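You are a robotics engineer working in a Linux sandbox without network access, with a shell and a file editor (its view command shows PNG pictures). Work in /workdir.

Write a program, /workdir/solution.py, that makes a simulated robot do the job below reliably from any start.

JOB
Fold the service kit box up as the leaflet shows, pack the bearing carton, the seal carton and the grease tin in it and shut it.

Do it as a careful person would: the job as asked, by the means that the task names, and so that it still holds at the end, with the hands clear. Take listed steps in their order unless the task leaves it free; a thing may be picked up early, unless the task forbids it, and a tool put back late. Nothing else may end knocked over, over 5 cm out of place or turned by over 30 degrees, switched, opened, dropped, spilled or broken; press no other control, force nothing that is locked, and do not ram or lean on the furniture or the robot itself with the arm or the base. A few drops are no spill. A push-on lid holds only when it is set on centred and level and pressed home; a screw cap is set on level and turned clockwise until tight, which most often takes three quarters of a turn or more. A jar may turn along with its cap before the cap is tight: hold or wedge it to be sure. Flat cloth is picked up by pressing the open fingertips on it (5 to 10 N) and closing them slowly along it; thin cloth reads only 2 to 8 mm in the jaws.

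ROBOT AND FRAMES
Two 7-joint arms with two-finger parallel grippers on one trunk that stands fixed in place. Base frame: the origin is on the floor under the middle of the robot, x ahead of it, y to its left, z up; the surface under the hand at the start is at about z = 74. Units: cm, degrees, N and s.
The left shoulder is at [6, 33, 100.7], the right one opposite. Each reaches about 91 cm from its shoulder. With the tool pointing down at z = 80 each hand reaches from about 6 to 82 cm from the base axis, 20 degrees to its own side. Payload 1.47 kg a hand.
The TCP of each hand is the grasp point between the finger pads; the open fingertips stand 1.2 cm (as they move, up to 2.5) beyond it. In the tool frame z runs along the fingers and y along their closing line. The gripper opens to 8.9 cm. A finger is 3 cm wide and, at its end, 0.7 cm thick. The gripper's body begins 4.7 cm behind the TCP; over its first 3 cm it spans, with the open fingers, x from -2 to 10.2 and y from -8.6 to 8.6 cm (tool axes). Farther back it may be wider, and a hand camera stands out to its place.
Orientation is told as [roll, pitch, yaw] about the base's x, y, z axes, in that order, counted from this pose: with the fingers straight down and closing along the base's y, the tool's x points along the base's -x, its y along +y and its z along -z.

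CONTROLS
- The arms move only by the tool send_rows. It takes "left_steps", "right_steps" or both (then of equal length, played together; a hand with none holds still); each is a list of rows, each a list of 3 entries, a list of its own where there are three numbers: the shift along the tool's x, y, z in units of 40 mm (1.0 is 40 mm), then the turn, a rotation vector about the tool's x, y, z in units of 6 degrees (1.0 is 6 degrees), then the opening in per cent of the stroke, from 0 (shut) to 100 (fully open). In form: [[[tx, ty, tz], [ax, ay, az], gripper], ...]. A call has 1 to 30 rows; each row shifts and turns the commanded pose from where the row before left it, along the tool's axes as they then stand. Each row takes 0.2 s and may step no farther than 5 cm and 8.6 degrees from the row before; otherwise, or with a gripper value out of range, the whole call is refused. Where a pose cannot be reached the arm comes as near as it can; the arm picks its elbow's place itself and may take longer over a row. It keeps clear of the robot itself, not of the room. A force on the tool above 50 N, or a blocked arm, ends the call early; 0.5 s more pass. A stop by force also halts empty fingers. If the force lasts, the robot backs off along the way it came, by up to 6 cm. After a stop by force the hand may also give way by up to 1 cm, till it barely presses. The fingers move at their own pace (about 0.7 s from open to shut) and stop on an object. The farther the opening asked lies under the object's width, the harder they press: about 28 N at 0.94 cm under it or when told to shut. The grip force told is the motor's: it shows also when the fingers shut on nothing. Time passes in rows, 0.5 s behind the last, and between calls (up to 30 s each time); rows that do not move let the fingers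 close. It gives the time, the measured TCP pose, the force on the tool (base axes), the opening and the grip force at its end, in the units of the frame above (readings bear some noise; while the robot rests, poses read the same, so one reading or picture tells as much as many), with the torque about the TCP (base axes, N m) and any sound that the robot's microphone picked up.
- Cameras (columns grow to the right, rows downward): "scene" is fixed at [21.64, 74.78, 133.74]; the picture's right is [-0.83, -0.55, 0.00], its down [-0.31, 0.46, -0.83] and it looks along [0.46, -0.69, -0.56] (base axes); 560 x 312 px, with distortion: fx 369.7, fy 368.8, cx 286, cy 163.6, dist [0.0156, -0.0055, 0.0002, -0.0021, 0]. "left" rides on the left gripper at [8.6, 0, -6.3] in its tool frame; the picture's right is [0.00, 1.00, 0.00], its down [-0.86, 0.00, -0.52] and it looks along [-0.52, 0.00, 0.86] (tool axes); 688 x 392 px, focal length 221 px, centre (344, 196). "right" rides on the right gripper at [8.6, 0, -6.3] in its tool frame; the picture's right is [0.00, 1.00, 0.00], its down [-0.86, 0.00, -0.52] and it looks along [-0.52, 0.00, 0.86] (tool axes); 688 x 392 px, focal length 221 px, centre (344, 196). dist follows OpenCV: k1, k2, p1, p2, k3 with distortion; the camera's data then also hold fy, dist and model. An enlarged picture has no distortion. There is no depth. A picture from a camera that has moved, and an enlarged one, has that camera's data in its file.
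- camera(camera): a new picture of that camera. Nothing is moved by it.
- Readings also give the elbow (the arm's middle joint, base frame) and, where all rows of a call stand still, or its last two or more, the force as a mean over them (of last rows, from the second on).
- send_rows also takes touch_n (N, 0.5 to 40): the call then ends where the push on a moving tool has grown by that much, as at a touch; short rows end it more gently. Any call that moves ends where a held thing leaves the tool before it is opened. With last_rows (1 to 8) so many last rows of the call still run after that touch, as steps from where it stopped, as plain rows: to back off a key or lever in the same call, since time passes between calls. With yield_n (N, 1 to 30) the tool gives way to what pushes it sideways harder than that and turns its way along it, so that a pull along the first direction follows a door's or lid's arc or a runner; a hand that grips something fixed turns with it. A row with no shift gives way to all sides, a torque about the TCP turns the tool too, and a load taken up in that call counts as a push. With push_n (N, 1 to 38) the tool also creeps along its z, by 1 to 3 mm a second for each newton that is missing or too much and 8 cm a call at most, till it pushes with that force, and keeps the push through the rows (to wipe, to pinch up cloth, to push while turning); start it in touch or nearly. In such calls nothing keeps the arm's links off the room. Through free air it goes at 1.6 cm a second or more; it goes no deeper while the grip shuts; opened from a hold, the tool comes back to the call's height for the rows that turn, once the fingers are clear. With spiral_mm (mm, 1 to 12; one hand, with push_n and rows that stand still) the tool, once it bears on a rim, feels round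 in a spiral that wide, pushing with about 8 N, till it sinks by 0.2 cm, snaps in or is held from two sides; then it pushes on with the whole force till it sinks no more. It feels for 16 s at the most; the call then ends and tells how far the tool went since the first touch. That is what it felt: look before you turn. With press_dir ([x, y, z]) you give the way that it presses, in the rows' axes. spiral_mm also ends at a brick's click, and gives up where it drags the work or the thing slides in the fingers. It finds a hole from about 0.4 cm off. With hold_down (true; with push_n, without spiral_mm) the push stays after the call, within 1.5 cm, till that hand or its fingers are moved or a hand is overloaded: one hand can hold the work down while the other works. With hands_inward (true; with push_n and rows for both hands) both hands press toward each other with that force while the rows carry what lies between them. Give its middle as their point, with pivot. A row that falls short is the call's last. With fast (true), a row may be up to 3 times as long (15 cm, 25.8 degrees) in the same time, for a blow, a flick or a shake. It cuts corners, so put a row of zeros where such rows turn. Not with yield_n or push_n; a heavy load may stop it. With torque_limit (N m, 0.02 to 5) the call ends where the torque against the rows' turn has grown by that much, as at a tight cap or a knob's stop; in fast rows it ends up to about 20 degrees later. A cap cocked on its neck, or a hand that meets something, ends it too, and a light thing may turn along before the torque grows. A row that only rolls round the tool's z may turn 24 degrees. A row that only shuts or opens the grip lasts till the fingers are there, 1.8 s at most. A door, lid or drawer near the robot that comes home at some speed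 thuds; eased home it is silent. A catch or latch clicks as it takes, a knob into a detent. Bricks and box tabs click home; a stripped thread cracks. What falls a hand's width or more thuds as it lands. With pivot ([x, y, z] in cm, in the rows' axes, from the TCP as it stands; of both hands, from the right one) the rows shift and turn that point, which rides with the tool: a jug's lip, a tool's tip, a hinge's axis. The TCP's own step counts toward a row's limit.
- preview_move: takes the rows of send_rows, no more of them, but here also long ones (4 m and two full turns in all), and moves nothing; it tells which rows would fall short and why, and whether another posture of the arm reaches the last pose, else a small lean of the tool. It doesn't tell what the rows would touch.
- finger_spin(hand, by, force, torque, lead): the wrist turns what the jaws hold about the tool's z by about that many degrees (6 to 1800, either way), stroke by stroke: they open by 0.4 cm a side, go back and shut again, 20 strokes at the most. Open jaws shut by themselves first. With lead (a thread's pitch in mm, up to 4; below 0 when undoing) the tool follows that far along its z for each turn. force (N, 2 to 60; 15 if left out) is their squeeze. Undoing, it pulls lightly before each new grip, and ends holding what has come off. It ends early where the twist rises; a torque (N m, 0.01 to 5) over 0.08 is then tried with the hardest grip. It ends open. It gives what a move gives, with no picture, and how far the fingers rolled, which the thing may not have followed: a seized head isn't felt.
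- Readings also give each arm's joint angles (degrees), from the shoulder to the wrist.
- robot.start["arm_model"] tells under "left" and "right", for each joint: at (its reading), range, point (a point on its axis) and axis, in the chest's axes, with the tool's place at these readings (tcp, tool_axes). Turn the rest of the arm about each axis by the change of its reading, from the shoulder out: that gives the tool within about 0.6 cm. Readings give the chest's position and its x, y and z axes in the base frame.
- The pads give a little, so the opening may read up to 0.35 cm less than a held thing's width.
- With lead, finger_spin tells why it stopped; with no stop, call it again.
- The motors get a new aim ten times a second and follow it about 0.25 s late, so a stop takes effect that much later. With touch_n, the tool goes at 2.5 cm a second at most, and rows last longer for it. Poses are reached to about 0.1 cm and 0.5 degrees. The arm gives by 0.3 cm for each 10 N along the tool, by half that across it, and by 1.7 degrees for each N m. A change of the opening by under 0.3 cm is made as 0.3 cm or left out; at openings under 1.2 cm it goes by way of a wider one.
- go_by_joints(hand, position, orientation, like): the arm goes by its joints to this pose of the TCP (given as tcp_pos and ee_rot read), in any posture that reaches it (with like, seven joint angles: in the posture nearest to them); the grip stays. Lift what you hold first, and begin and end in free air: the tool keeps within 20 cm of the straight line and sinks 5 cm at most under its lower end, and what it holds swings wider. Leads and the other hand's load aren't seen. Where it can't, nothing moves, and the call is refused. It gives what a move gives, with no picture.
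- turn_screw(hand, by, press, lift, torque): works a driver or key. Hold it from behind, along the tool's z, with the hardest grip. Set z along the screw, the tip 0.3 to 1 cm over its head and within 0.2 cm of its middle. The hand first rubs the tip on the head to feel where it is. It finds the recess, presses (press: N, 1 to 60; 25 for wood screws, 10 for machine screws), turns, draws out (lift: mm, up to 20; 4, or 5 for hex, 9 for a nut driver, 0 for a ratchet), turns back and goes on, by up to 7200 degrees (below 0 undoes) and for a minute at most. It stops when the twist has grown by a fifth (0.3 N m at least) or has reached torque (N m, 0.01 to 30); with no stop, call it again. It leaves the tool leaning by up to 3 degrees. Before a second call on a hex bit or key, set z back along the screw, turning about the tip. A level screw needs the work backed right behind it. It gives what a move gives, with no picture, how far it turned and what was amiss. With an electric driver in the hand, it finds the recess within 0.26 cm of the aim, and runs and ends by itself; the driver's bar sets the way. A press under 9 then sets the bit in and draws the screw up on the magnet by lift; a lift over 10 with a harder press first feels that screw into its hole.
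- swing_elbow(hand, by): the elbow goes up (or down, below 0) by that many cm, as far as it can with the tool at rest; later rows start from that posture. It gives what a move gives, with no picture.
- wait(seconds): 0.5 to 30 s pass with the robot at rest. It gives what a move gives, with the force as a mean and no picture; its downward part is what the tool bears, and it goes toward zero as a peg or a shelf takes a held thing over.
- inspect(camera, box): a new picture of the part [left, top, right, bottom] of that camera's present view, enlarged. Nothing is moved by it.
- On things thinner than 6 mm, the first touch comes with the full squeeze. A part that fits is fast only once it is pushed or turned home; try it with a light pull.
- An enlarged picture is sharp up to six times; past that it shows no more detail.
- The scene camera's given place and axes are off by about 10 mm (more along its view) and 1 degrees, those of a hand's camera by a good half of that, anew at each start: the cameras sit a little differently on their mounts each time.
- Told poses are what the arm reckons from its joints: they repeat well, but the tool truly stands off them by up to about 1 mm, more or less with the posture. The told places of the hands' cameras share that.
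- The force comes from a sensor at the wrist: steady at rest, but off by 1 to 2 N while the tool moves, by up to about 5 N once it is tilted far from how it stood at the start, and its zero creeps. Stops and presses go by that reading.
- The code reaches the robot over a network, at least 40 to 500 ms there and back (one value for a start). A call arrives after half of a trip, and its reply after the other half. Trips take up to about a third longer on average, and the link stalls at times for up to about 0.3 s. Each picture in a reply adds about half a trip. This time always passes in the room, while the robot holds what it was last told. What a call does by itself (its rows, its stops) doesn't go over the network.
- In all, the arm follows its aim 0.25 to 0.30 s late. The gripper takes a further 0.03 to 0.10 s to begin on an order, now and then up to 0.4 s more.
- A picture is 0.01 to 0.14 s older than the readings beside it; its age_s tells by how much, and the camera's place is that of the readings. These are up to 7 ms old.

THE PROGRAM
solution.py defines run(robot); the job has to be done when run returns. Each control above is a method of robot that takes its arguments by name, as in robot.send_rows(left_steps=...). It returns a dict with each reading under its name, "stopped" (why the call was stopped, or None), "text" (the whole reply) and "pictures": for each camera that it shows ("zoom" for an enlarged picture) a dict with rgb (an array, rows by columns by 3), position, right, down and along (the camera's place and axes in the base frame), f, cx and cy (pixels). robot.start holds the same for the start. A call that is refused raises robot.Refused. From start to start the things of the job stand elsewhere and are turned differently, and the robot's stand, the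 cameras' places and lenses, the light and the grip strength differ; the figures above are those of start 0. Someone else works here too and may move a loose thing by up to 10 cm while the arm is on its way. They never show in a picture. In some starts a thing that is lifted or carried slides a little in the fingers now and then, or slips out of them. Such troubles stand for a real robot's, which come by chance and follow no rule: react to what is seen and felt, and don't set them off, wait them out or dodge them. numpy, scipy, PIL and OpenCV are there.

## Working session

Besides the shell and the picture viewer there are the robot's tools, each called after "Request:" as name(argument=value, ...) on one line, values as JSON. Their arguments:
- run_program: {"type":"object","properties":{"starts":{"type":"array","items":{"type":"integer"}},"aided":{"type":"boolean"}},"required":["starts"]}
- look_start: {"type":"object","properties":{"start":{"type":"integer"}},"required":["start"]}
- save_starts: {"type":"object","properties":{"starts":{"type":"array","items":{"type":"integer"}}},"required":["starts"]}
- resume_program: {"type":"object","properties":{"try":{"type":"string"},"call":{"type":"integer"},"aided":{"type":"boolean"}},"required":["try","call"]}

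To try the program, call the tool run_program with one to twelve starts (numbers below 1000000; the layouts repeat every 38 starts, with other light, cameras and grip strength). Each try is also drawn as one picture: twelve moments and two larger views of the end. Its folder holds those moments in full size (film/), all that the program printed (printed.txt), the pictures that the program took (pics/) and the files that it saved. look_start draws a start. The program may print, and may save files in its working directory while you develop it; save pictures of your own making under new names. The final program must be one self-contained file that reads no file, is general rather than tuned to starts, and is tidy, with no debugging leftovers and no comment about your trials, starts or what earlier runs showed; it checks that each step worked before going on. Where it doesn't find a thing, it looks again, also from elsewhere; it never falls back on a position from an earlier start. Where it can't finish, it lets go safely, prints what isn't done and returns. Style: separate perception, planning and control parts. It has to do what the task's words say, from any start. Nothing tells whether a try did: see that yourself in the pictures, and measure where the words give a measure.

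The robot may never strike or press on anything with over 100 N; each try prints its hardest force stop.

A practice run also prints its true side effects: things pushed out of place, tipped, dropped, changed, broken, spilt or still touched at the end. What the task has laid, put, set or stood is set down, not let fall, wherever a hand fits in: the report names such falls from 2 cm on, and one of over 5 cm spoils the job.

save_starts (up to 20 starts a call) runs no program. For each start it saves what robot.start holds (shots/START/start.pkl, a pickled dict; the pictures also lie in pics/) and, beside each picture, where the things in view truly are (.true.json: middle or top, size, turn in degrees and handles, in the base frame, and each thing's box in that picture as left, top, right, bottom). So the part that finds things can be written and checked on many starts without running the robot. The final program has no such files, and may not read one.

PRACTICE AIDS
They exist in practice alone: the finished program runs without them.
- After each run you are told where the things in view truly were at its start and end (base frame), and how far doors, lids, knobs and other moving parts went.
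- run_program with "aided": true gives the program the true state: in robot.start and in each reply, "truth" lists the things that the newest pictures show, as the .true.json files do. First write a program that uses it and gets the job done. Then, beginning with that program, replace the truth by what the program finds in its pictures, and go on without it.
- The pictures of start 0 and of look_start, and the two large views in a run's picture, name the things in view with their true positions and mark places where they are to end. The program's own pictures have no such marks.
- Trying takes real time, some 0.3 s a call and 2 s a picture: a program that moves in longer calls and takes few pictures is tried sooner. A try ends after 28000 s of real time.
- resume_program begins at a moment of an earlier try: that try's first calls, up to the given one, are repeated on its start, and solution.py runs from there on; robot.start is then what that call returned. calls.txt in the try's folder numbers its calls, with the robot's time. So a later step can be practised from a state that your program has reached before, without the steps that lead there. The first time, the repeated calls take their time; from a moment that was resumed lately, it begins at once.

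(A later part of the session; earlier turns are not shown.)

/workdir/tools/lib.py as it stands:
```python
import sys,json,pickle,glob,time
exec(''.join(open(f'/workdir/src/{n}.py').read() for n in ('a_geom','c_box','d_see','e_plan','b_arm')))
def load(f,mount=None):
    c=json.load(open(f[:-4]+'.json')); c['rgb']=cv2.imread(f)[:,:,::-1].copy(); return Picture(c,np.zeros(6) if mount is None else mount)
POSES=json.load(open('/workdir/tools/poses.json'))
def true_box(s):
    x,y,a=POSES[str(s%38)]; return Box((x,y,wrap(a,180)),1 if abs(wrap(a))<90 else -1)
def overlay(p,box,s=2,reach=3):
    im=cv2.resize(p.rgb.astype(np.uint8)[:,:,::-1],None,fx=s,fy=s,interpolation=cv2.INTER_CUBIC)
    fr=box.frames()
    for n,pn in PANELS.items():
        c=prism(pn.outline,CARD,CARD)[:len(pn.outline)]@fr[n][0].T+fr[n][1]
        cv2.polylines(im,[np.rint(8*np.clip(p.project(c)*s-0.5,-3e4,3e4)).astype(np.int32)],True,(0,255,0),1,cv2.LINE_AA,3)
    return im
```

```bash
cd /workdir && cat src/f_skill.py
```

```text
# ======================================================================
# Control: what the hands do to the box and the things
# ======================================================================

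HOVER = TABLE + 12.0
SLIP = vec(0.1, 0.1, 1.5)


class Hands:
    """Both hands and their cameras. One hand works from the box's front end, the other from its lid end."""

    def __init__(self, robot):
        self.rig, self.eyes = Rig(robot), Eyes(robot)
        self.arms = list(self.rig.arms.values())
        self.front = self.back = self.bench = None

    @property
    def box(self):
        return self.eyes.box

    def other(self, arm):
        return self.front if arm is self.back else self.back

    # ------------------------------------------------------------------ looking

    def survey(self):
        """Find the blank, the things and the free table, from several places."""
        eyes = self.eyes
        pictures = list(eyes.pictures)
        for trial in range(3):
            if not eyes.find_blank(pictures):
                pictures = self.view_table(46 + 6 * trial, 22, (-1, 0))
                eyes.find_blank(pictures)
            self.back, self.front = self.arms[::self.box.lid_side]
            for height, turned in ((28, False), (18, True)):
                for arm, v in ((self.front, -12), (self.back, 26)):
                    x, y, z = self.box.point(-5, v, height)
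                    arm.travel(vec(np.clip(x, 36, 60), arm.side * max(arm.side * y, 8), z),
                               tool_axes(-UP, vec(0, arm.side, 0) if turned else vec(1, 0, 0)))
                pictures += eyes.take()
            if eyes.find_blank(pictures):
                break
            pictures = list(eyes.pictures)
        else:
            raise Trouble("the blank was not found")
        pictures += self.view_table(44, 36, (-1, 0))
        eyes.map_table(pictures)
        self.bench = Bench(eyes.clear, eyes.edge)

    def view_table(self, x, y, camera):
        """Pictures from high above both ends of the table."""
        for arm in self.arms:
            arm.let_go()
            arm.rise(TABLE + 28, STROKE)
            arm.travel(vec(x, arm.side * y, TABLE + 28), tool_axes(-UP, vec(camera[0], arm.side * camera[1], 0)))
        return self.eyes.take()

    def look(self, *scans):
        """See with the free hands where the box lies now; if that fails, look again from above its ends."""
        free = [arm for arm in self.arms if not arm.way_out]
        for height in (None, 20, 28):
            for arm in free if height else ():
                self.park(arm, height)
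            self.eyes.take([arm.hand for arm in free])
            if self.eyes.follow_box(scans):
                return
        raise Trouble("the box does not look as it should")

    def find(self, kind):
        """Where a thing lies now; if the newest pictures do not show it, look from elsewhere."""
        found = find_thing(kind, self.eyes.pictures)
        for view in ((44, 36, (-1, 0)), (46, 16, (0, 1)), (58, 30, (1, 0)), (58, 20, (-1, 0))):
            found = found or find_thing(kind, self.view_table(*view))
        if not found:
            raise Trouble(f"the {kind.name} was not found")
        self.eyes.things[kind.name] = found
        return found

    # ------------------------------------------------------------------ getting there

    def park(self, arm, height=20):
        """Wait beyond the hand's own end of the box, looking at it."""
        e = 1 if arm is self.back else -1
        spot = vec(np.clip(self.box.origin[0], 38, 56), arm.side * max(24, arm.side * self.box.point(0, 6 + 26 * e)[1]), TABLE + height)
        arm.let_go()
        if np.linalg.norm(arm.aim[0] - spot) > 3 or arm.aim[1][1, 0] * arm.side < 0.95:
            arm.rise(HOVER + 2, STROKE)
            arm.travel(spot, tool_axes(-UP, vec(0, arm.side, 0)))

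    def step_back(self, arm, v, height=15):
        """Draw a hand back over the middle line of the box, without turning it."""
        arm.let_go(6)
        lifted = vec(*arm.aim[0][:2], max(arm.aim[0][2], TABLE + 10))
        arm.follow([(lifted, arm.aim[1])] + between((lifted, arm.aim[1]), (self.box.point(0, v, height), arm.aim[1], 0.0)))

    def approach(self, arm, pose_at, height=HOVER):
        """Bring a hand over a pose at the box. Unless the box is held, look once more: it may have moved."""
        arm.let_go()
        for _ in range(3):
            position, axes, opening = pose_at(self.box)
            arm.rise(height, opening)
            arm.travel(vec(*position[:2], max(position[2] + 5, height)), axes, position)
            if not self.other(arm).way_out:
                self.look()
            pose = pose_at(self.box)
            if np.linalg.norm(pose[0] - position) < 2.5:
                return pose
        raise Trouble("the box keeps moving")

    def hold(self, arm, spot, lean, newtons, camera=None):
        """Pin the card down at a spot with the shut fingertips."""
        if arm.duty == spot:
            return
        self.park(self.other(arm))
        pose = self.approach(arm, lambda box: pressing(box, spot, lean, camera or (0, np.sign(lean[1]))))
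        arm.sweep(arm.line(raised(pose, 0.7), 5))
        arm.touch(-UP * 1.6)
        arm.press_down(newtons, self.box.point(*spot))
        arm.duty = spot
        self.look()

    def pinch(self, arm, pose_at, upright_at=None):
        """Take a wall between the fingers. pose_at(box, opening) gives the pose."""
        pose = self.approach(arm, lambda box: pose_at(box, 4.0), TABLE + 10)
        arm.sweep(arm.line(raised(pose, 3.5), 3) + between(raised(pose, 3.5), pose, rows=4))
        arm.way_out = [(upright_at or pose_at)(self.box, opening) for opening in (0.0, 0.0, 0.0, 1.0, 2.5, 4.0, 4.0)]
        arm.follow(arm.line(pose_at(self.box, 0.0), 6))
        if not 0.1 < arm.width < 1.5:
            raise Trouble("the wall is not between the fingers")

    # ------------------------------------------------------------------ moving the blank

    def drag(self, goal):
        """Slide the box over the table under the fingertips of both hands."""
        u = np.clip(self.bench.edge + 4 - min(self.box.point(0, v)[0] for v in (-3, 20)), -5, 0)
        grips = {self.front: ((u, -3, CARD), (0, -0.25), (0, -1)), self.back: ((u, 20, CARD), (0, 0.25), (0, 1))}
        for arm in sorted(grips, key=lambda arm: arm.side * (arm.aim[0][1] - self.box.point(*grips[arm][0])[1])):
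            position, axes, _ = pressing(self.box, *grips[arm])
            arm.rise(HOVER, 0.0)
            arm.travel(vec(*position[:2], HOVER), axes, position)
        before = self.box
        self.look()
        if np.abs(self.box.place - before.place).max() > 3:
            return
        box = self.box
        for arm, grip in grips.items():
            arm.sweep(arm.line(raised(pressing(box, *grip), 0.7), 4))
            arm.touch(-UP * 1.6)
        pressed = {arm: arm.loaded(arm.pose, 9 * UP, box.point(*grip[0])) for arm, grip in grips.items()}
        boxes = [box] * 2 + [box.at(place) for place in self.bench.slide(box, goal + np.clip(goal - box.place, -SLIP, SLIP))]

        def riding(pose, to):
            rotation = to.axes @ box.axes.T
            return (to.origin + rotation @ (pose[0] - box.origin), rotation @ pose[1]) + tuple(pose[2:])

        stopped = self.rig.together({arm: [riding(pressed[arm], to) for to in boxes] for arm in grips})
        for arm in grips:
            arm.way_out = [raised(arm.aim, 0.5), raised(arm.aim, 1.0)]
            arm.let_go(12)
        if not stopped:
            self.eyes.box = box.at(goal)
        self.look()

    # ------------------------------------------------------------------ breaking a crease

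    def heave(self, arm, push=9.0, end=45.0, tilt=4.0, opening=5.0, dip=0.08):
        """With the far side pinned, lever the whole blank up by its near edge, held by friction."""
        def crease_at(box):
            return Crease(box.point(SIDE_U, 0), box.direction(1, 0), box.direction(0, -1), 2 * SIDE_U + WALL)

        def finger(q):
            return crease.grip(q, -tilt, opening, -opening / 2)

        def arc(angle, give):
            along, across = vec(cos(angle), -sin(angle)), vec(sin(angle), cos(angle))
            q = crease.on(angle, length, CARD / 2 - corner - 0.01) + give * along - (0, dip * (angle == 0))
            return arm.loaded(finger(q), -crease.direction(push * along + 1.2 * min(1, angle / 12) * across), crease.point(q))

        def pushing(angle):
            return (unloaded - arm.force) @ crease.direction((cos(angle), -sin(angle)))

        crease, corner = crease_at(self.box), TIP_THICKNESS * sin(tilt)
        length = crease.length
        self.approach(arm, lambda box: finger((-length - 0.5, 0)))
        arm.sweep(arm.line(finger((-length - 0.5, corner + 1)), 4))
        unloaded = arm.force
        arm.sweep(arm.line(finger((-length - 0.5, corner - 0.1)), 4))
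        crease.origin[2] = arm.tip[2] - arm.width / 2 * sin(tilt) - corner
        for s in np.arange(-0.3, 1.0, 0.2):
            arm.sweep(arm.line(finger((s - length, corner - dip)), 2))
            if pushing(0) > 3:
                break
        crease.origin += crease.inward * (crease.section(arm.tip)[0] - arm.width / 2 * cos(tilt) + length)
        give = 0.0
        for _ in range(4):
            arm.sweep(arm.line(arc(0, give), 4))
            if abs(push - pushing(0)) < 1:
                break
            give += np.clip((push - pushing(0)) * 0.05, -0.3, 0.3)
        angles = np.r_[0, 1.5, 4, 7, 10, 13, 16, 20, np.arange(25, end, 5), end]
        for start, stop in zip(angles, angles[1:]):
            arm.sweep([arc(angle, give) for angle in np.linspace(start, stop, 7)[1:]])
            if pushing(stop) < 0.3:
                arm.shift(-crease.inward * 2.5 + UP * 2, 3)
                return
            give += np.clip((push - pushing(stop)) * 0.04, -0.15, 0.15)
        way = [arc(angle, give * angle / end) for angle in np.linspace(end, 8, 24)[1:]]
        arm.follow(way + between(way[-1], (way[-1][0] - crease.inward * 2.5, way[-1][1]), rows=6))

    def tip_over(self, arm, name, degrees, lift=0.0):
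        """With a panel pinned by the other hand, turn the pinched box about that panel's crease."""
        panel, start = PANELS[name], arm.aim
        centre, axis = self.box.point(*panel.hinge), np.cross(UP, self.box.direction(*panel.outward))

        def arc(first, last):
            return [raised(swung(start, centre, axis, angle), lift * sin(angle))
                    for angle in np.linspace(first, last, int(abs(last - first) / 2.2) + 2)[1:]]

        arm.follow(arc(0, degrees))
        reached = np.degrees(np.linalg.norm(rotvec(start[1].T @ arm.aim[1])))
        self.other(arm).let_go()
        arm.follow(arc(reached, 0))
        arm.let_go(7)

    # ------------------------------------------------------------------ folding

    def lift(self, arm, name, newtons, tilt=15.0, opening=7.0):
        """Raise a panel whose edge already stands off the table upright, on a slanted fingertip."""
        crease = crease_of(self.box, name)
        length, face = crease.length, vec(-sin(tilt), cos(tilt))
        rest = max(self.box.angles[name], np.degrees(0.6 / length))

        def finger(q):
            return crease.grip(q, -tilt, opening, -opening / 2)

        depth = min(1.0, (crease.on(rest, length)[1] - TIP_THICKNESS * sin(tilt) - 0.05) / cos(tilt))
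        start = crease.on(rest, length) - face * depth - (0.7, 0)
        self.approach(arm, lambda box: finger(start))
        way = arm.line(finger(start + (0, 1.5)), 4) + between(finger(start + (0, 1.5)), finger(start), rows=3)
        for angle in np.r_[rest, rest, np.arange(rest + 3, 90, 4), 90]:
            late = np.clip((angle - 45) / (45 - tilt), 0, 1)
            slope = (tilt + 14) * (1 - late) + (90 - angle) * late
            force = newtons * min(1, (angle - rest + 1) / 12) / sin(slope + angle) * (1 + 0.15 * late)
            q = (crease.on(angle, length) - face * (depth * (1 - late) + 0.8 * late) if angle < 90 - tilt
                 else crease.on(angle, length - 0.8))
            way.append(arm.loaded(finger(q), -force * crease.direction((cos(slope), sin(slope))), crease.point(q)))
        arm.follow(way)
        arm.shift(-crease.inward * 3 + UP * 1.5, 3)

    def overbend(self, arm, name, peak, newtons=0.0, seconds=0.0):
        """Fold a raised panel inward past upright, and if asked press it flat for a while."""
        crease, rest = crease_of(self.box, name), min(self.box.angles[name], 85)
        top = crease.length - 0.6
        start = crease.prod(crease.on(rest, top) - (1.0, 0))
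        self.approach(arm, lambda box: start, TABLE + 8)
        way = [crease.prod(crease.on(angle, np.interp(angle, (110, 150), (top, top - 0.2))))
               for angle in np.r_[np.arange(rest, peak, 8), peak]]
        arm.sweep(arm.line(start, 4) + way)
        for _ in range(8):
            felt = arm.force[2]
            if not newtons or felt > newtons - 2:
                break
            there = vec(*way[-1][0][:2], arm.pose[0][2] - 0.25 * (felt < 12)), way[-1][1]
            arm.follow(arm.line(arm.loaded(there, min(newtons, felt + 14) * UP, arm.tip), 4))
        if seconds:
            self.rig.call("wait", seconds=seconds)
        arm.follow(arm.line(way[-1], 3) + way[::-1] + [start, raised(start, 3)])

    def fold_ear(self, arm, k, e, peak, start=-55, back_to=60):
        """Sweep an ear inward from outside while the other hand has its side."""
        first = self.approach(arm, lambda box: behind_ear(box, k, e, start, 1.2), TABLE + 10)
        arm.sweep(arm.line(raised(first, 3), 3) + between(raised(first, 3), first, rows=4))
        arm.follow([behind_ear(self.box, k, e, angle) for angle in np.r_[np.arange(start, peak, 8), peak]])
        last = behind_ear(self.box, k, e, back_to)
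        arm.follow([behind_ear(self.box, k, e, angle) for angle in np.arange(peak, back_to, -10)]
                   + [raised(last, z) for z in (0, 1, 2, 3, 4)])

    def hook_front(self, arm, degrees):
        """Push the front wall upright and bend its upper part over the ears."""
        crease, rest = crease_of(self.box, "front wall"), self.box.angles["front wall"]
        start = crease.prod(crease.on(rest, 7.3) - (1.2, 0))
        self.approach(arm, lambda box: start)
        way = [crease.prod(crease.on(angle, 7.3)) for angle in np.r_[np.arange(rest, 90, 8), 90]]
        for angle in np.r_[np.arange(8, degrees, 8), degrees]:
            q = vec(0, WALL) + crease.on(90 + angle, 3.6)
            way.append(arm.loaded(crease.prod(q), -5 * crease.direction((cos(angle), -sin(angle))), crease.point(q)))
        arm.follow(arm.line(start, 4) + way)
        arm.follow(way[-2::-2] + [start, raised(start, 3)])

    def roll_front(self, arm):
        """Hold the front wall up with one finger and roll the inner wall down inside with the other."""
        crease, angles = crease_of(self.box, "front wall"), self.box.angles
        rest, bent = angles["front wall"], np.clip(angles["wall top"] + angles["inner wall"] - 10, 25, 80)
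        wide = 8.6 * vec(cos(58), sin(58))

        def inner(total):
            top = min(90, bent + 10 + (total - bent - 10) * 0.7)
            return vec(0, WALL) + WALL_TOP * vec(sin(top), cos(top)) + crease.on(90 + total, 3.0)

        outer = crease.on(rest, 3.2) - (1.0, 0)
        start = crease.span(outer, outer + wide)
        back = (start[0] - 7 * start[1][:, 2],) + start[1:]
        self.approach(arm, lambda box: back)
        way = [crease.span(crease.on(angle, 3.2), crease.on(angle, 3.2) + wide) for angle in np.linspace(rest, 90, 9)]
        arm.sweep(arm.line(back, 4) + between(back, start, rows=6) + way)
        arm.follow(arm.line(crease.span(crease.on(90, 3.2), inner(bent)), 6))
        arm.follow([crease.span((-0.15, min(np.interp(total, (bent, 90, 130), (3.3, 2.0, 1.6)), inner(total)[1])), inner(total))
                    for total in np.arange(bent, 136, 5)])
        for s, z in ((3.2, 1.3), (2.9, 0.55), (2.4, 0.5), (2.0, 0.65), (1.6, 0.8), (1.2, 0.85), (0.8, 0.85), (0.3, 0.85)):
            arm.follow(arm.line(crease.span((-0.1, z), (s, z)), 3))
        arm.follow([crease.span((outer, 0.6), (s, 0.6)) for outer, s in ((-0.3, 1.3),) * 3 + ((-1.5, 2.5),) * 3])
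        arm.shift(UP * 6)

    def seat_front(self, arm):
        """Press on the rolled wall till its tabs are in their slots; gives the height of its top."""
        crease = crease_of(self.box, "front wall")
        arm.sweep(arm.line(self.approach(arm, lambda box: crease.grip((0.6, 4.8))), 4))
        for z in np.arange(4.2, 2.6, -0.2):
            arm.follow(arm.line(crease.grip((0.6, z)), 2))
            if arm.force[2] > 27:
                break
        height = arm.tip[2] - TABLE
        arm.shift(UP * 6, 4)
        return height

    # ------------------------------------------------------------------ moving the things

    def reach_for(self, kind, goal_at, goal_yaw):
        """Bring a hand over a thing and see that it still lies there; gives the hand and its plan."""
        thing, still = self.find(kind), False
        others = [other for name, other in self.eyes.things.items() if name != kind.name]
        for _ in range(4):
            arm, carry = plan_transfer(self.arms, self.bench, self.box, thing, others, goal_at(thing, others), goal_yaw)
            if arm.side * self.other(arm).aim[0][1] > -20:
                self.park(self.other(arm))
            position, axes = carry.pose(thing.foot)
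            arm.rise(HOVER + 5, STROKE)
            arm.travel(position + UP * CARRY_HOVER, axes, position)
            seen = find_thing(kind, self.eyes.take([arm.hand]))
            if still and not seen:
                return arm, carry
            before, thing = thing, self.find(kind)
            still = np.linalg.norm((thing.foot - before.foot)[:2]) < 1.5
            if still and seen:
                carry.yaw += 0 if kind.round else wrap(thing.yaw - carry.yaw, 90)
                return arm, carry
        raise Trouble(f"the {kind.name} keeps moving")

    def transfer(self, kind, goal_at, goal_yaw=None):
        """Carry a thing low over the table to a goal and set it down there, unless it is lost on the way."""
        def held():
            return abs(arm.width - kind.width) < 0.45

        arm, carry = self.reach_for(kind, goal_at, goal_yaw)
        foot = self.eyes.things[kind.name].foot
        foot = vec(*foot[:2], TABLE + CARD * (outside(self.box.local(foot), BLANK) < -2))
        if np.linalg.norm(foot - carry.goal) < 0.8:
            return
        grab = carry.pose(foot)
        arm.sweep(arm.line(raised(grab, 3) + (kind.width + 2,), 4))
        if not arm.follow(arm.line(raised(grab, 0.1), 8), touch_n=6.0):
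            arm.follow([grab + (kind.width - 0.6,)] * 5)
        if held():
            way = [raised(grab, z) for z in np.linspace(0.3, carry.way[0][2] - foot[2], 4)] + carry.route()
            arm.follow(way + way[-1:] + between(way[-1], carry.pose(carry.goal + UP * 1.3, 1), rows=4), heed_grip=True)
        if held():
            arm.touch(-UP * (arm.tip[2] - TABLE - TIP_HALF_WIDTH * abs(sin(carry.lean)) - 0.05), 2.5, 0.2)
        arm.follow([arm.aim + (max(arm.width, kind.width) + 0.9,)] * 4)
        arm.shift(UP * CARRY_HOVER, 5)
        self.eyes.take([arm.hand])
        self.find(kind)

    # ------------------------------------------------------------------ shutting

    def shut_lid(self):
        """Bring the lid over, tuck its flap in behind the front wall and press it down."""
        front, back = self.front, self.back
        self.park(back)
        rim = 0, -8.3, 4.1
        pose = self.approach(front, lambda box: tips_at(box.point(*rim), leaning(box, (0, -0.3), (0, -1)), 0.0, -0.9))
        front.sweep(front.line(raised(pose, 0.7), 4))
        front.touch(-UP * 1.5)
        front.press_down(22, self.box.point(*rim))
        box = self.box
        wall, lid = box.angles["back wall"], max(box.angles["lid"], 0)

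        def on_lid(angle):
            return behind_lid(box, 91, angle, 5, 25)

        def flap_pusher(v):
            return tips_at(box.point(0, v, 4.4), leaning(box, (0, 0), (0, -1)), 0.0, -TIP_HALF_WIDTH)

        first = behind_lid(box, wall, lid, 14, 55, 1.5)
        out = (first[0] - 5 * first[1][:, 2] + box.direction(0, 3),) + first[1:]
        back.rise(HOVER, 0.0)
        back.travel(*raised(out, 5)[:2])
        way = back.line(out) + between(out, first)
        way += [behind_lid(box, angle, lid, np.interp(angle, (40, 90), (14, 10)), 55) for angle in np.linspace(wall, 90, 20)]
        way += between(way[-1], behind_lid(box, 90, lid, 5, 55), rows=6)
        way += [behind_lid(box, 93, angle - 3, 5, np.interp(angle, (0, 60), (55, 25))) for angle in np.linspace(lid, 60, 20)]
        back.sweep(way)
        back.way_out = [raised(on_lid(60), 3)]
        front.let_go(0.1)
        front.shift(box.direction(0, -3.5))
        front.sweep(front.line(flap_pusher(-10.5)))
        back.sweep([on_lid(angle) for angle in np.linspace(60, 75, 6)])
        front.sweep(front.line(flap_pusher(-7.0), 14))
        front.way_out = [raised(flap_pusher(-10), 1)]
        angle, v = 75, -7.0
        while back.tip[2] - TABLE > 5.2:
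            if back.force[2] < 16 and angle < 105:
                angle += 4
                back.sweep([on_lid(angle)] * 3)
            elif v < -6.0:
                v, angle = v + 0.3, 77
                back.sweep([on_lid(angle)] * 3)
                front.sweep(front.line(flap_pusher(v), 3))
            else:
                raise Trouble("the flap does not go in")
        front.let_go(5)
        for angle in range(90, 112, 4):
            back.follow([on_lid(angle)] * 3)
            if back.force[2] > 12:
                break
        back.way_out = []
        back.shift(UP * 1.5, 6)

    def press_lid_home(self):
        """Press on the lid over its flap; gives the height at which it stands there."""
        arm = self.back
        self.step_back(self.front, -30, 18)
        pose = pressing(self.box, (0, -5, 6.5), (0, 0.3), (0, -1))
        arm.sweep(arm.line(pose, 5))
        arm.touch(-UP * 3.6, 8.0)
        height = arm.tip[2] - TABLE - TIP_HALF_WIDTH * abs(pose[1][2, 0])
        arm.shift(UP * 1.5, 4)
        return height
```

```bash
cd /workdir && cat src/g_job.py dev/hooks.py; cat /tmp/t18.py; cat tools/ov.py
```

```text
# ======================================================================
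# The job: its steps, each checked and tried again
# ======================================================================

EFFORTS = (125, 0, 0), (138, 0, 0), (150, 0, 0), (150, 14, 3), (150, 28, 12), (150, 38, 28)


class Job(Hands):
    """Folding the box in the leaflet's order, packing it and shutting it."""

    def __init__(self, robot):
        super().__init__(robot)
        self.kept = 0.5
        self.locked = False

    def steps(self):
        return [("find the blank", self.survey),
                ("fold the sides up", self.fold_sides),
                ("fold the ears in", self.fold_ears),
                ("roll the front wall over and lock it", self.fold_front),
                ("fold the wings and the flap", self.fold_lid_parts),
                ("fold the back wall", self.fold_back),
                ("pack the cartons and the tin", self.pack),
                ("shut the lid", self.shut)]

    def angle(self, name):
        return self.box.angles[name]

    def until(self, done, action, tries, what):
        """Repeat an action until its result is seen; after trouble, free the hands and look anew."""
        for trial in range(tries):
            if done():
                return
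            try:
                action(trial)
            except Trouble as trouble:
                print(f"{what}: {trouble}")
                self.stand_back()
                self.look(*[(name, -2, 130) for name in PANELS if name in what and "ear" not in what and name != "base"])
        if not done():
            raise Trouble(f"{what} did not work")

    def stand_back(self):
        for arm in sorted(self.arms, key=lambda arm: bool(arm.duty)):
            arm.let_go()
            arm.rise(HOVER + 2)
        for arm in self.arms:
            self.park(arm)

    def square_up(self, slack=(2.0, 2.5, 6.0)):
        """Have the box at the work place, with none of the things in the way."""
        def goal():
            return self.bench.work_place(self.box.lid_side)

        def boxes():
            return [self.box] + [self.box.at(place) for place in self.bench.slide(self.box, goal())]

        def in_the_way():
            swept = boxes()
            return [thing.kind for thing in self.eyes.things.values() if self.bench.in_the_way(thing.foot, swept)]

        def tidy(_):
            if in_the_way():
                self.transfer(in_the_way()[0], lambda thing, others: self.bench.free_spot(thing, others, boxes()))
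                self.stand_back()
                self.look()
            else:
                self.stand_back()
                self.drag(goal())

        for kind in KINDS:
            if kind.name not in self.eyes.things:
                self.find(kind)
        self.until(lambda: (np.abs(self.box.place - goal()) < slack).all() and not in_the_way(), tidy, 12, "making room")

    # ------------------------------------------------------------------ the panels

    def break_crease(self, name):
        """New creases are too stiff to be lifted: pin the panel and turn the rest of the box about it."""
        front, back = self.front, self.back
        k = -1 if "near" in name else 1
        if name == "far side":
            self.hold(back, (11, 1.5, CARD), (0, 0.35), 30)
            self.heave(front)
            self.step_back(front, -16)
            back.let_go()
        elif name == "near side":
            self.hold(back, (-11, 1.5, CARD), (0, 0.35), 30)
            self.pinch(front, lambda box, opening: astride_side(box, 1, -4, -20, opening))
            self.tip_over(front, name, 36)
        elif name == "front wall":
            self.hold(front, (2, -10, CARD), (0, -0.6), 30)
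            self.pinch(back, lambda box, opening: astride_side(box, -1, 3, 30, opening))
            self.tip_over(back, name, 48)
        elif name == "back wall":
            self.hold(back, (-1, 10.2, CARD), (0, 0.8), 24, (1, 0))
            self.pinch(front, lambda box, opening: astride_side(box, -1, -4, -35, opening))
            self.tip_over(front, name, 60)
        elif name == "flap":
            self.hold(back, (0, 29, CARD), (0, 0.35), 24, (1, 0))
            self.pinch(front, lambda box, opening: astride_side(box, -1, 0, -20, opening))
            self.tip_over(front, name, 43)
        else:
            self.hold(back, (10.5 * k, 20, CARD), (0.12 * k, 0.3), 24)
            self.pinch(front, lambda box, opening: astride_front(box, -k, opening))
            self.tip_over(front, name, 37, 0.6)
        self.stand_back()
        self.look((name, -2, 42))

    def hold_for(self, name):
        """Hold the box down with the hand that does not work on this panel; gives the one that does."""
        if "wing" in name or name == "flap":
            self.hold(self.front, (0, 15.5, CARD), (0, -0.45), 30)
            return self.back
        self.hold(self.back, (0, 4, CARD), (0, 0.4), 30)
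        return self.front

    def look_after(self, arm, *scans):
        self.step_back(arm, -11 if arm is self.front else 32)
        self.look(*scans)

    def raise_panel(self, name):
        """Bring a panel from flat to the slant at which it rests once it has been upright."""
        def advance(trial):
            if self.angle(name) < (7 if trial < 3 else 12):
                self.break_crease(name)
                return
            arm = self.hold_for(name)
            self.lift(arm, name, (2 if name == "front wall" else 4.5) + 0.7 * trial)
            self.look_after(arm, (name, 2, 74))

        self.until(lambda: self.angle(name) > 30, advance, 8, f"raising the {name}")

    def stand_up(self, name):
        """Overbend a panel, harder each time, till it rests upright."""
        self.raise_panel(name)
        if self.angle(name) < 70:
            self.kept = self.angle(name) / 90
        first = int(np.interp(self.kept, (0.5, 0.53, 0.58, 0.63, 0.68), (4.5, 3.5, 2.5, 1.5, 0.5))) - ("wing" in name)
        efforts = list(EFFORTS[max(first, 0):])
        ears = [(ear, -56, 8) for ear, panel in PANELS.items() if panel.parent == name]

        def bend(_):
            arm = self.hold_for(name)
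            self.overbend(arm, name, *efforts[0])
            efforts.pop(0)
            self.look_after(arm, (name, 34, 102), *ears)

        self.until(lambda: self.angle(name) > 88 or not efforts, bend, len(efforts) + 2, f"folding the {name}")
        if self.angle(name) < 78:
            raise Trouble(f"the {name} does not stay up")

    def fold_sides(self):
        self.square_up((0.7 if self.bench.edge > 37 else 1.2, 2.0, 3.0))
        for name in ("far side", "near side"):
            self.stand_up(name)

    def fold_ears(self):
        self.stand_back()
        self.look()
        self.square_up()
        for k, side in SIDES.items():
            for e, end in ENDS.items():
                name = f"{side} {end} ear"
                self.until(lambda: self.angle(name) > 64, lambda trial: self.turn_ear(k, e, name, trial), 4, f"folding the {name}")

    def turn_ear(self, k, e, name, trial):
        arm = self.back if e > 0 else self.front
        holder = self.other(arm)
        self.pinch(holder, lambda box, opening: astride_side(box, k, -2.5 * e, -22 * e, opening, EAR_LEAN),
                   lambda box, opening: astride_side(box, k, -2.5 * e, -22 * e, opening, -1))
        self.eyes.expect({f"{SIDES[k]} side": 90 - EAR_LEAN})
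        self.fold_ear(arm, k, e, min(82 / max(self.kept, 0.52) + 6 * trial, 168))
        for hand in (arm, holder):
            self.step_back(hand, 17 if hand is self.back else -17, 13)
        self.eyes.expect({name: 85})
        self.look((f"{SIDES[k]} side", 70, 118))
        self.eyes.measure_ear(name)

    def fold_front(self):
        self.stand_back()
        self.look()
        self.square_up()
        self.raise_panel("front wall")
        self.until(lambda: self.locked, self.roll_and_lock, 6, "locking the front wall")
        self.eyes.expect({name: 90 for name in PANELS if re.search("side|front|top|inner", name)}, fixed=True)

    def roll_and_lock(self, trial):
        arm = self.hold_for("front wall")
        if self.angle("front wall") < 75 and self.angle("wall top") + self.angle("inner wall") < 28:
            self.hook_front(arm, 105 + 8 * trial)
            self.look_after(arm, ("wall top", 0, 80), ("front wall", 22, 70))
            return
        if self.angle("front wall") < 75:
            self.roll_front(arm)
            self.eyes.expect({"wall top": 80, "inner wall": 98})
            self.look_after(arm, ("front wall", 30, 94))
        if self.angle("front wall") < 75:
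            self.eyes.expect({"wall top": 54})
            self.look(("inner wall", -4, 90), ("front wall", 30, 74))
            return
        clicks = self.rig.clicks
        height = self.seat_front(arm)
        self.eyes.expect({"wall top": 90, "inner wall": 89})
        self.look_after(arm, ("front wall", 30, 94))
        self.locked = self.angle("front wall") > 82 and (self.rig.clicks > clicks or height < 4.2)

    def fold_lid_parts(self):
        self.stand_back()
        self.look()
        self.square_up()
        for name in ("near wing", "far wing", "flap"):
            self.until(lambda: self.angle(name) > 7, lambda _: self.break_crease(name), 3, f"breaking the {name}")
        for name in ("near wing", "far wing"):
            self.stand_up(name)
        self.raise_panel("flap")

    def fold_back(self):
        self.stand_back()
        self.look()
        self.square_up()
        self.until(lambda: self.angle("back wall") > 12, lambda _: self.break_crease("back wall"), 3, "breaking the back wall")
        self.seat_front(self.front)
        self.stand_back()

    # ------------------------------------------------------------------ packing and shutting

    def packed(self, kind):
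        thing = self.eyes.things[kind.name]
        return (outside(self.box.local(thing.corners()), ((-7.6, -6.9), (7.6, 7.7))) < 0).all()

    def pack(self):
        def put_in(_):
            kind = next(kind for kind in KINDS if not self.packed(kind))
            self.transfer(kind, lambda thing, others: self.box.point(*SLOTS[kind.name], CARD), self.box.place[2])
            self.stand_back()
            self.step_back(self.front, -6, 20)
            self.look()
            for kind in KINDS:
                self.find(kind)

        self.until(lambda: all(map(self.packed, KINDS)), put_in, 9, "packing")

    def shut(self):
        heights = [99.0]

        def close(_):
            self.shut_lid()
            heights.append(self.press_lid_home())
            self.eyes.expect({"back wall": 90, "lid": 92, "flap": 87})
            self.stand_back()
            self.look(("lid", 0, 96), ("back wall", 30, 94))

        self.until(lambda: heights[-1] < 4.4 and self.angle("back wall") + self.angle("lid") > 165,
                   close, 3, "shutting the lid and the back wall")


def run(robot):
    job = Job(robot)
    steps = job.steps()
    try:
        while steps:
            steps[0][1]()
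            steps.pop(0)
        print("The box is folded, packed and shut.")
    except (Trouble, robot.Refused) as trouble:
        print(f"Stopped: {trouble}. Not done: {'; '.join(name for name, _ in steps)}.")
        for arm in job.arms:
            arm.let_go()
            arm.rise(HOVER + 2)


# ---------------------------------------------------------------- dev only
import time as _time, pickle as _pickle, copy as _copy, zlib as _zlib
_T = {}
_print = print; _out = open('dev.txt', 'w')
def print(*a):
    t = ' '.join(map(str, a)); _out.write(t + '\n'); _out.flush()
    if not re.match(r' *(look@\d+  |==|ear |!!@\d+ heard: click|STOP@.*left the tool|(drag|heave|tip_over|lift|overbend|fold_ear|hook_front|roll_front|seat_front|shut_lid|press_lid_home)@|transfer@|survey)', t): _print(t[:150])
_AB = {'far side':'fS','near side':'nS','far front ear':'fFE','near front ear':'nFE','far back ear':'fBE','near back ear':'nBE','front wall':'FW','wall top':'WT','inner wall':'IW','back wall':'BW','lid':'LID','far wing':'fW','near wing':'nW','flap':'FL'}
_J = []
def _note(reply):
    for t in reply.get('truth') or []:
        _T[t['name'].replace('service kit box', '').strip()] = t
def _tname(n, ls):
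    far, near = ('right', 'left') if ls > 0 else ('left', 'right')
    return n.replace('far', far).replace('near', near).replace('wing', 'lid wing').replace('flap', 'lid flap')
def _tplace(ls):
    if '' not in _T: return None
    A = [(0, 0)]; B = [_T['']['centre'][:2]]
    for n, p in {'back wall': (0, 8.15), 'front wall': (0, -8.15), 'left side': (-9.15, 0), 'right side': (9.15, 0)}.items():
        if n in _T and np.linalg.norm(np.array(_T[n]['pivot'][:2]) - B[0]) - np.hypot(*p) < 0.15: A.append(p); B.append(_T[n]['pivot'][:2])
    A = np.array(A, float); B = np.array(B, float); A0 = A - A.mean(0); B0 = B - B.mean(0)
    a = np.degrees(np.arctan2((A0[:, 0] * B0[:, 1] - A0[:, 1] * B0[:, 0]).sum(), (A0 * B0).sum())) if len(A) > 2 else _T['']['yaw']
    c = B.mean(0) - turn(UP, a)[:2, :2] @ A.mean(0)
    return vec(c[0], c[1], wrap(a, 180))
def _true(n):
    t = _T.get(_tname(n, _J[0].box.lid_side)); return t['now'] if t else float('nan')
def _state(names=None):
    return ' '.join(f"{_AB[n]}={_true(n):.0f}" for n in (names or _AB) if names or abs(_true(n)) > 2) if _T else ''
class _Spy:
    def __init__(s, robot): s._r = robot; s.start = robot.start; s.Refused = robot.Refused; s.n = N0; s.m = 0; s.log = open('log.txt', 'w'); _note(robot.start)
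    def __getattr__(s, c):
        def call(**k):
            try: r = getattr(s._r, c)(**k)
            except s._r.Refused as e:
                print('   REFUSED', c, k.get('hand'), str(e)[:150]); raise
            s.n += 1; _note(r); s.m += c == 'camera'
            if c != 'camera':
                hs = [h for h in HANDS if h + '_steps' in k or k.get('hand') == h]
                s.log.write(f"{s.n} t={r.get('t')} {c} {[(h, len(k.get(h + '_steps', ()))) for h in hs]} {[(a, b) for a, b in k.items() if a in ('touch_n', 'push_n', 'seconds')]} {(r.get('stopped') or '')[:70]}\n"
                            + ''.join(f"      {h[0]} p={r.get(h + '_tcp_pos')} r={r.get(h + '_ee_rot')} F={r.get(h + '_contact_force')} w={r.get(h + '_width')} j={np.round(r.get(h + '_joint angles', ())).astype(int).tolist()}\n" for h in HANDS)
                            + (f"      {_tplace(_J[0].box.lid_side).round(2)} {_state()}\n" if _T and _J and _J[0].box else '')); s.log.flush()
            if r.get('stopped') and 'touch_n' not in k: print(f'   STOP@{s.n}', r['stopped'][:110])
            for l in r['text'].split('\n'):
                if re.search('short by|heard:', l): print(f'   !!@{s.n}', l[:130])
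            return r
        return call
def _wrap(cls, name, after):
    plain = getattr(cls, name)
    def f(self, *a, **k):
        out = plain(self, *a, **k); after(self, out, *a, **k); return out
    setattr(cls, name, f)
def _dump():
    j = _J[0]; b = j.box
    return dict(place=b.place, ls=b.lid_side, angles=b.angles, mounts=j.eyes.mounts, things={n: (t.foot, t.yaw) for n, t in j.eyes.things.items()}, clear=_zlib.compress(np.packbits(j.eyes.clear).tobytes()), edge=j.eyes.edge, fixed=j.eyes.fixed,
                arms={a.hand: (a.aim, a.opening, a.way_out, a.duty) for a in j.arms}, job={k: v for k, v in vars(j).items() if isinstance(v, (int, float, bool, np.floating))})
def _looked(eyes, ok, scans=()):
    b = eyes.box; tp = _tplace(b.lid_side); big = []
    for n, ab in _AB.items():
        t = _true(n); e = b.angles[n]
        if n in [s[0] for s in scans] or (abs(e - t) > 4 and 'ear' not in n): big.append(f"{ab}={e:.0f}" + (f"/{t:.0f}" if _T else ''))
    err = b.place - tp if tp is not None else b.place
    if not ok or big or np.abs(err[:2]).max() > 0.15 and _T:
        print(f"  look@{eyes.robot.n}", '' if ok else 'BAD', eyes.agreement, err.round(2), *big)
    _pickle.dump((b.place, b.lid_side, b.angles, eyes.mounts, {n: (t.foot, t.yaw) for n, t in eyes.things.items()}, tp, {n: _true(n) for n in _AB}, scans, len(eyes.pictures), eyes.robot.m, _dump()), open(f'look{eyes.robot.n:04d}.pkl', 'wb'))
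_wrap(Eyes, 'follow_box', _looked)
_wrap(Eyes, 'measure_ear', lambda e, o, n: print(f"  ear {_AB[n]}={e.box.angles[n]:.0f}/{_true(n):.0f}"))
def _surveyed(j, o):
    tp = _tplace(j.box.lid_side)
    print('survey', j.box.place.round(1), j.box.lid_side, None if tp is None else (j.box.place - tp).round(2), 'edge', j.eyes.edge, 'goal', j.bench.work_place(j.box.lid_side), *[m.round(2) for m in j.eyes.mounts.values()],
          *[(n[0], (t.foot[:2] - (_T[n]['centre'][:2] if n in _T else 0)).round(1)) for n, t in j.eyes.things.items()])
    _pickle.dump((j.eyes.clear, j.eyes.edge), open('table.pkl', 'wb'))
_wrap(Hands, 'survey', _surveyed)
for _n in ('drag', 'heave', 'tip_over', 'lift', 'overbend', 'fold_ear', 'hook_front', 'roll_front', 'seat_front', 'transfer', 'shut_lid', 'press_lid_home'):
    def _said(j, out, *a, _n=_n, **k):
        args = [(_AB.get(x, x) if isinstance(x, str) else x.name[0] if isinstance(x, Kind) else round(float(x))) for x in a if isinstance(x, (str, int, float, Kind))]
        print(f"{_n}@{j.eyes.robot.n}", *args, '' if out is None else out if isinstance(out, (bool, np.bool_)) else round(out, 2), '|', _state([x for x in a if isinstance(x, str)]) if _n != 'transfer' else '', j.box.place.round(1) if _n == 'drag' else '')
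    _wrap(Hands, _n, _said)
_run = run
def run(robot):
    _init = Job.__init__; _steps = Job.steps
    def init(j, r):
        _init(j, r); _J[:] = [j]
        if RESUME:
            d = _pickle.loads(bytes.fromhex(RESUME)); ls = d['ls']
            j.eyes.box = Box(d['place'], ls, d['angles'])
            for h in HANDS: j.eyes.mounts[h][:] = d['mounts'][h]
            j.eyes.things = {k.name: Thing(k, *d['things'][k.name]) for k in KINDS if k.name in d['things']}
            j.eyes.clear = np.unpackbits(np.frombuffer(_zlib.decompress(d['clear']), np.uint8)).reshape(Ground.SHAPE) > 0; j.eyes.edge = d['edge']; j.eyes.fixed = d.get('fixed', set())
            j.bench = Bench(j.eyes.clear, j.eyes.edge); j.back, j.front = j.arms[::ls]
            for a in j.arms: a.aim, a.opening, a.way_out, a.duty = d['arms'][a.hand]
            vars(j).update(d['job'])
            SETUP(j)
    def steps(j):
        def timed(name, f):
            def g():
                print(f'== {name} @{j.eyes.robot.n} t={j.rig.reading.get("t")}'); f()
            return name, g
        return [timed(*s) for s in _steps(j)[FIRST:LAST]]
    Job.__init__ = init; Job.steps = steps
    if RESUME:
        robot.start.update({k: v for k, v in MODEL.items() if k not in robot.start})
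        if not all(h in robot.start.get('pictures', {}) for h in HANDS):
            robot.start['pictures'] = {h: dict(position=(0, 0, 0), right=(1, 0, 0), down=(0, 1, 0), along=(0, 0, 1), f=221, cx=344, cy=196, rgb=np.zeros((392, 688, 3))) for h in HANDS}
    _run(_Spy(robot)); print('end', _state(), 'cpu', round(_time.process_time()))
RESUME = None; N0 = 0; FIRST = 0; LAST = 99; SETUP = lambda j: None
exec(open('/workdir/tools/ov.py').read().split("if __name__")[0])
AB={'fFE':'far front ear','nFE':'near front ear','fBE':'far back ear','nBE':'near back ear'}
for d in sorted(glob.glob('/workdir/runs/06[23]_*')):
    run=d.split('/')[-1]; dev=open(d+'/dev.txt').read(); looks=sorted(int(f[-8:-4]) for f in glob.glob(d+'/look*'))
    out=run[4:]
    for n,ab in re.findall(r'fold_ear@(\d+).*?\n(?:.*\n)*?  ear (\w+)=',dev):
        n=min(l for l in looks if l>int(n)); b,t,P,_=getlook(run,n)
        for p in P: p.ignore_floor(25)
        t2=b.folded({k:t.angles[k] for k in ('far side','near side')}).at(t.place)
        out+=f' | {ab} {scan_ear(t2,AB[ab],P):.0f}/{t.angles[AB[ab]]:.0f}'
        neg=[k for k in AB.values() if t.angles[k]<0 and k.split()[0]==AB[ab].split()[0]]
        out+=''.join(f' ({scan_ear(t2,k,P):.0f}/{t.angles[k]:.0f})' for k in neg)
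    print(out)
# ov.py run look... : overlay of the stored estimate (or truth with t) on that look's pictures
exec(open('/workdir/tools/lib.py').read())
def rundir(run):
    if '_' in str(run): return f'/workdir/runs/{run}'
    return glob.glob(f'/workdir/runs/{int(run):03d}_*')[0]
def getlook(run,n):
    d=rundir(run); f=f'{d}/look{int(n):04d}.pkl'
    L=pickle.load(open(f,'rb')); place,ls,angles,mounts,things,tp,ta,scans,k=L[:9]
    fs=sorted((x for x in glob.glob(d+'/pics/*.png') if 'scene' not in x and '000_' not in x.split('/')[-1][:4]),key=lambda x:int(x.split('/')[-1].split('_')[0]))
    if len(L)>9: m=L[9]
    else: m=sum(1 for l in open(d+'/calls.txt') if l.split()[-1]=='camera' and int(l.split()[0])<=int(n))
    fs=fs[:m][-k:]
    P=[load(x,mounts['left' if 'left' in x else 'right']) for x in fs]
    return Box(place,ls,angles),(None if tp is None else Box(tp,ls,{a:(0 if np.isnan(b) else b) for a,b in ta.items()})),P,scans
if __name__=='__main__':
    rows=[]
    for a in sys.argv[2:]:
        b,t,P,_=getlook(sys.argv[1],a.rstrip('t')); ims=[overlay(p,t if a.endswith('t') else b,1) for p in P]
        rows.append(np.hstack(ims+[ims[0]*0]*(2-len(ims))))
    cv2.imwrite('/workdir/v/m.png',np.vstack(rows))
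```

```bash
cd /workdir && cat runs/064_start7/dev.txt | tail -50; cat tools/lib.py; ls runs/064_start7/look*
```

```text
== find the blank @0 t=0.0
survey [51.9  0.1 17.7] 1 [0.03 0.07 0.18] edge 30.5 goal [46.  -5.5  0. ] [-0.57  0.6   0.08  0.31  0.38  0.07] [ 0.12  0.13  0.02 -0.2  -0.95 -0.13] ('b', array([0.3, 0.1])) ('s', array([0.1, 0.2])) ('g', array([-0.1, -0. ]))
== fold the sides up @14 t=26.6
transfer@24 b  |  
transfer@39 s  |  
drag@58  |  [48.4 -4.3  6.5]
drag@77  |  [46.7 -5.2  2.3]
heave@111  | fS=8 fW=2 
  look@120  (353, 24) [0.07 0.06 0.03] fS=13/14
  look@124  (255, 36) [-0.06  0.15  0.09] fS=19/14
  look@129  (167, 4) [-0.04  0.16 -0.11]
lift@133 fS 5  | fS=43 
  look@135  (128, 12) [0.07 0.07 0.15] fS=35/43
overbend@143 fS 150 28 12  | fS=96 
  look@145  (153, 8) [0.05 0.08 0.15] fS=96/96 fFE=-48/-45 fBE=-44/-45
tip_over@164 nS 36  | nS=15 
  look@172  (374, 34) [0.1  0.02 0.06] nS=16/15
  look@181  (175, 2) [0.03 0.16 0.37]
lift@185 nS 5  | nS=43 
  look@187  (152, 6) [-0.06  0.14  0.24] nS=42/43
overbend@195 nS 150 28 12  | nS=96 
  look@197  (165, 6) [-0.01  0.13  0.04] nS=96/96 nFE=-47/-45 nBE=-44/-45
== fold the ears in @197 t=405.9
fold_ear@216 1 -1 158  | fS=83 nS=96 fFE=84 nFE=-45 fBE=-45 nBE=-45 
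  look@221  (238, 41) [-0.03  0.14  0.36] fS=90/91
  ear fFE=84/84
fold_ear@232 1 1 158  | fS=83 nS=96 fFE=84 nFE=-45 fBE=86 nBE=-45 
  look@237  (235, 54) [0.   0.2  0.21] fS=90/91
  ear fBE=88/86
  look@241  (258, 46) [0.01 0.22 0.01]
fold_ear@248 -1 -1 158  | fS=91 nS=83 fFE=84 nFE=82 fBE=86 nBE=-45 
  look@253  (242, 25) [-0.04  0.13  0.15] nS=91/91
  ear nFE=90/82
fold_ear@264 -1 1 158  | fS=91 nS=83 fFE=84 nFE=82 fBE=85 nBE=84 
  look@269  (247, 36) [-0.02  0.19  0.02] nS=91/91
  ear nBE=42/84
  look@273  (231, 46) [ 0.03  0.2  -0.08]
fold_ear@280 -1 1 164  | fS=91 nS=83 fFE=84 nFE=82 fBE=85 nBE=90 
  look@285  (245, 33) [ 0.05  0.16 -0.01] nS=90/91
  ear nBE=58/90
fold_ear@296 -1 1 168  | fS=91 nS=83 fFE=84 nFE=82 fBE=85 nBE=94 
  look@301  (245, 36) [0.01 0.2  0.42] nS=90/91
  ear nBE=60/94
fold_ear@312 -1 1 168  | fS=91 nS=83 fFE=84 nFE=82 fBE=85 nBE=97 
  look@317  (243, 31) [ 0.03  0.19 -0.04] nS=91/91
  ear nBE=36/97
Stopped: folding the near back ear did not work. Not done: fold the ears in; roll the front wall over and lock it; fold the wings and the flap; fold the back wall; pack the cartons and the tin; shut the lid.
end fS=91 nS=91 fFE=84 nFE=82 fBE=85 nBE=97 cpu 25
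import sys,json,pickle,glob,time
exec(''.join(open(f'/workdir/src/{n}.py').read() for n in ('a_geom','c_box','d_see','e_plan','b_arm')))
def load(f,mount=None):
    c=json.load(open(f[:-4]+'.json')); c['rgb']=cv2.imread(f)[:,:,::-1].copy(); return Picture(c,np.zeros(6) if mount is None else mount)
POSES=json.load(open('/workdir/tools/poses.json'))
def true_box(s):
    x,y,a=POSES[str(s%38)]; return Box((x,y,wrap(a,180)),1 if abs(wrap(a))<90 else -1)
def overlay(p,box,s=2,reach=3):
    im=cv2.resize(p.rgb.astype(np.uint8)[:,:,::-1],None,fx=s,fy=s,interpolation=cv2.INTER_CUBIC)
    fr=box.frames()
    for n,pn in PANELS.items():
        c=prism(pn.outline,CARD,CARD)[:len(pn.outline)]@fr[n][0].T+fr[n][1]
        cv2.polylines(im,[np.rint(8*np.clip(p.project(c)*s-0.5,-3e4,3e4)).astype(np.int32)],True,(0,255,0),1,cv2.LINE_AA,3)
    return im
runs/064_start7/look0029.pkl
runs/064_start7/look0043.pkl
runs/064_start7/look0049.pkl
runs/064_start7/look0058.pkl
runs/064_start7/look0068.pkl
runs/064_start7/look0077.pkl
runs/064_start7/look0082.pkl
runs/064_start7/look0087.pkl
runs/064_start7/look0120.pkl
runs/064_start7/look0124.pkl
runs/064_start7/look0129.pkl
runs/064_start7/look0135.pkl
runs/064_start7/look0145.pkl
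runs/064_start7/look0151.pkl
runs/064_start7/look0156.pkl
runs/064_start7/look0172.pkl
runs/064_start7/look0176.pkl
runs/064_start7/look0181.pkl
runs/064_start7/look0187.pkl
runs/064_start7/look0197.pkl
runs/064_start7/look0205.pkl
runs/064_start7/look0209.pkl
runs/064_start7/look0221.pkl
runs/064_start7/look0225.pkl
runs/064_start7/look0237.pkl
runs/064_start7/look0241.pkl
runs/064_start7/look0253.pkl
runs/064_start7/look0257.pkl
runs/064_start7/look0269.pkl
runs/064_start7/look0273.pkl
runs/064_start7/look0285.pkl
runs/064_start7/look0289.pkl
runs/064_start7/look0301.pkl
runs/064_start7/look0305.pkl
runs/064_start7/look0317.pkl
```

```bash
cd /workdir && python3 tools/ov.py 064_start7 269t 285t 317t
```

```text
(no output)
```

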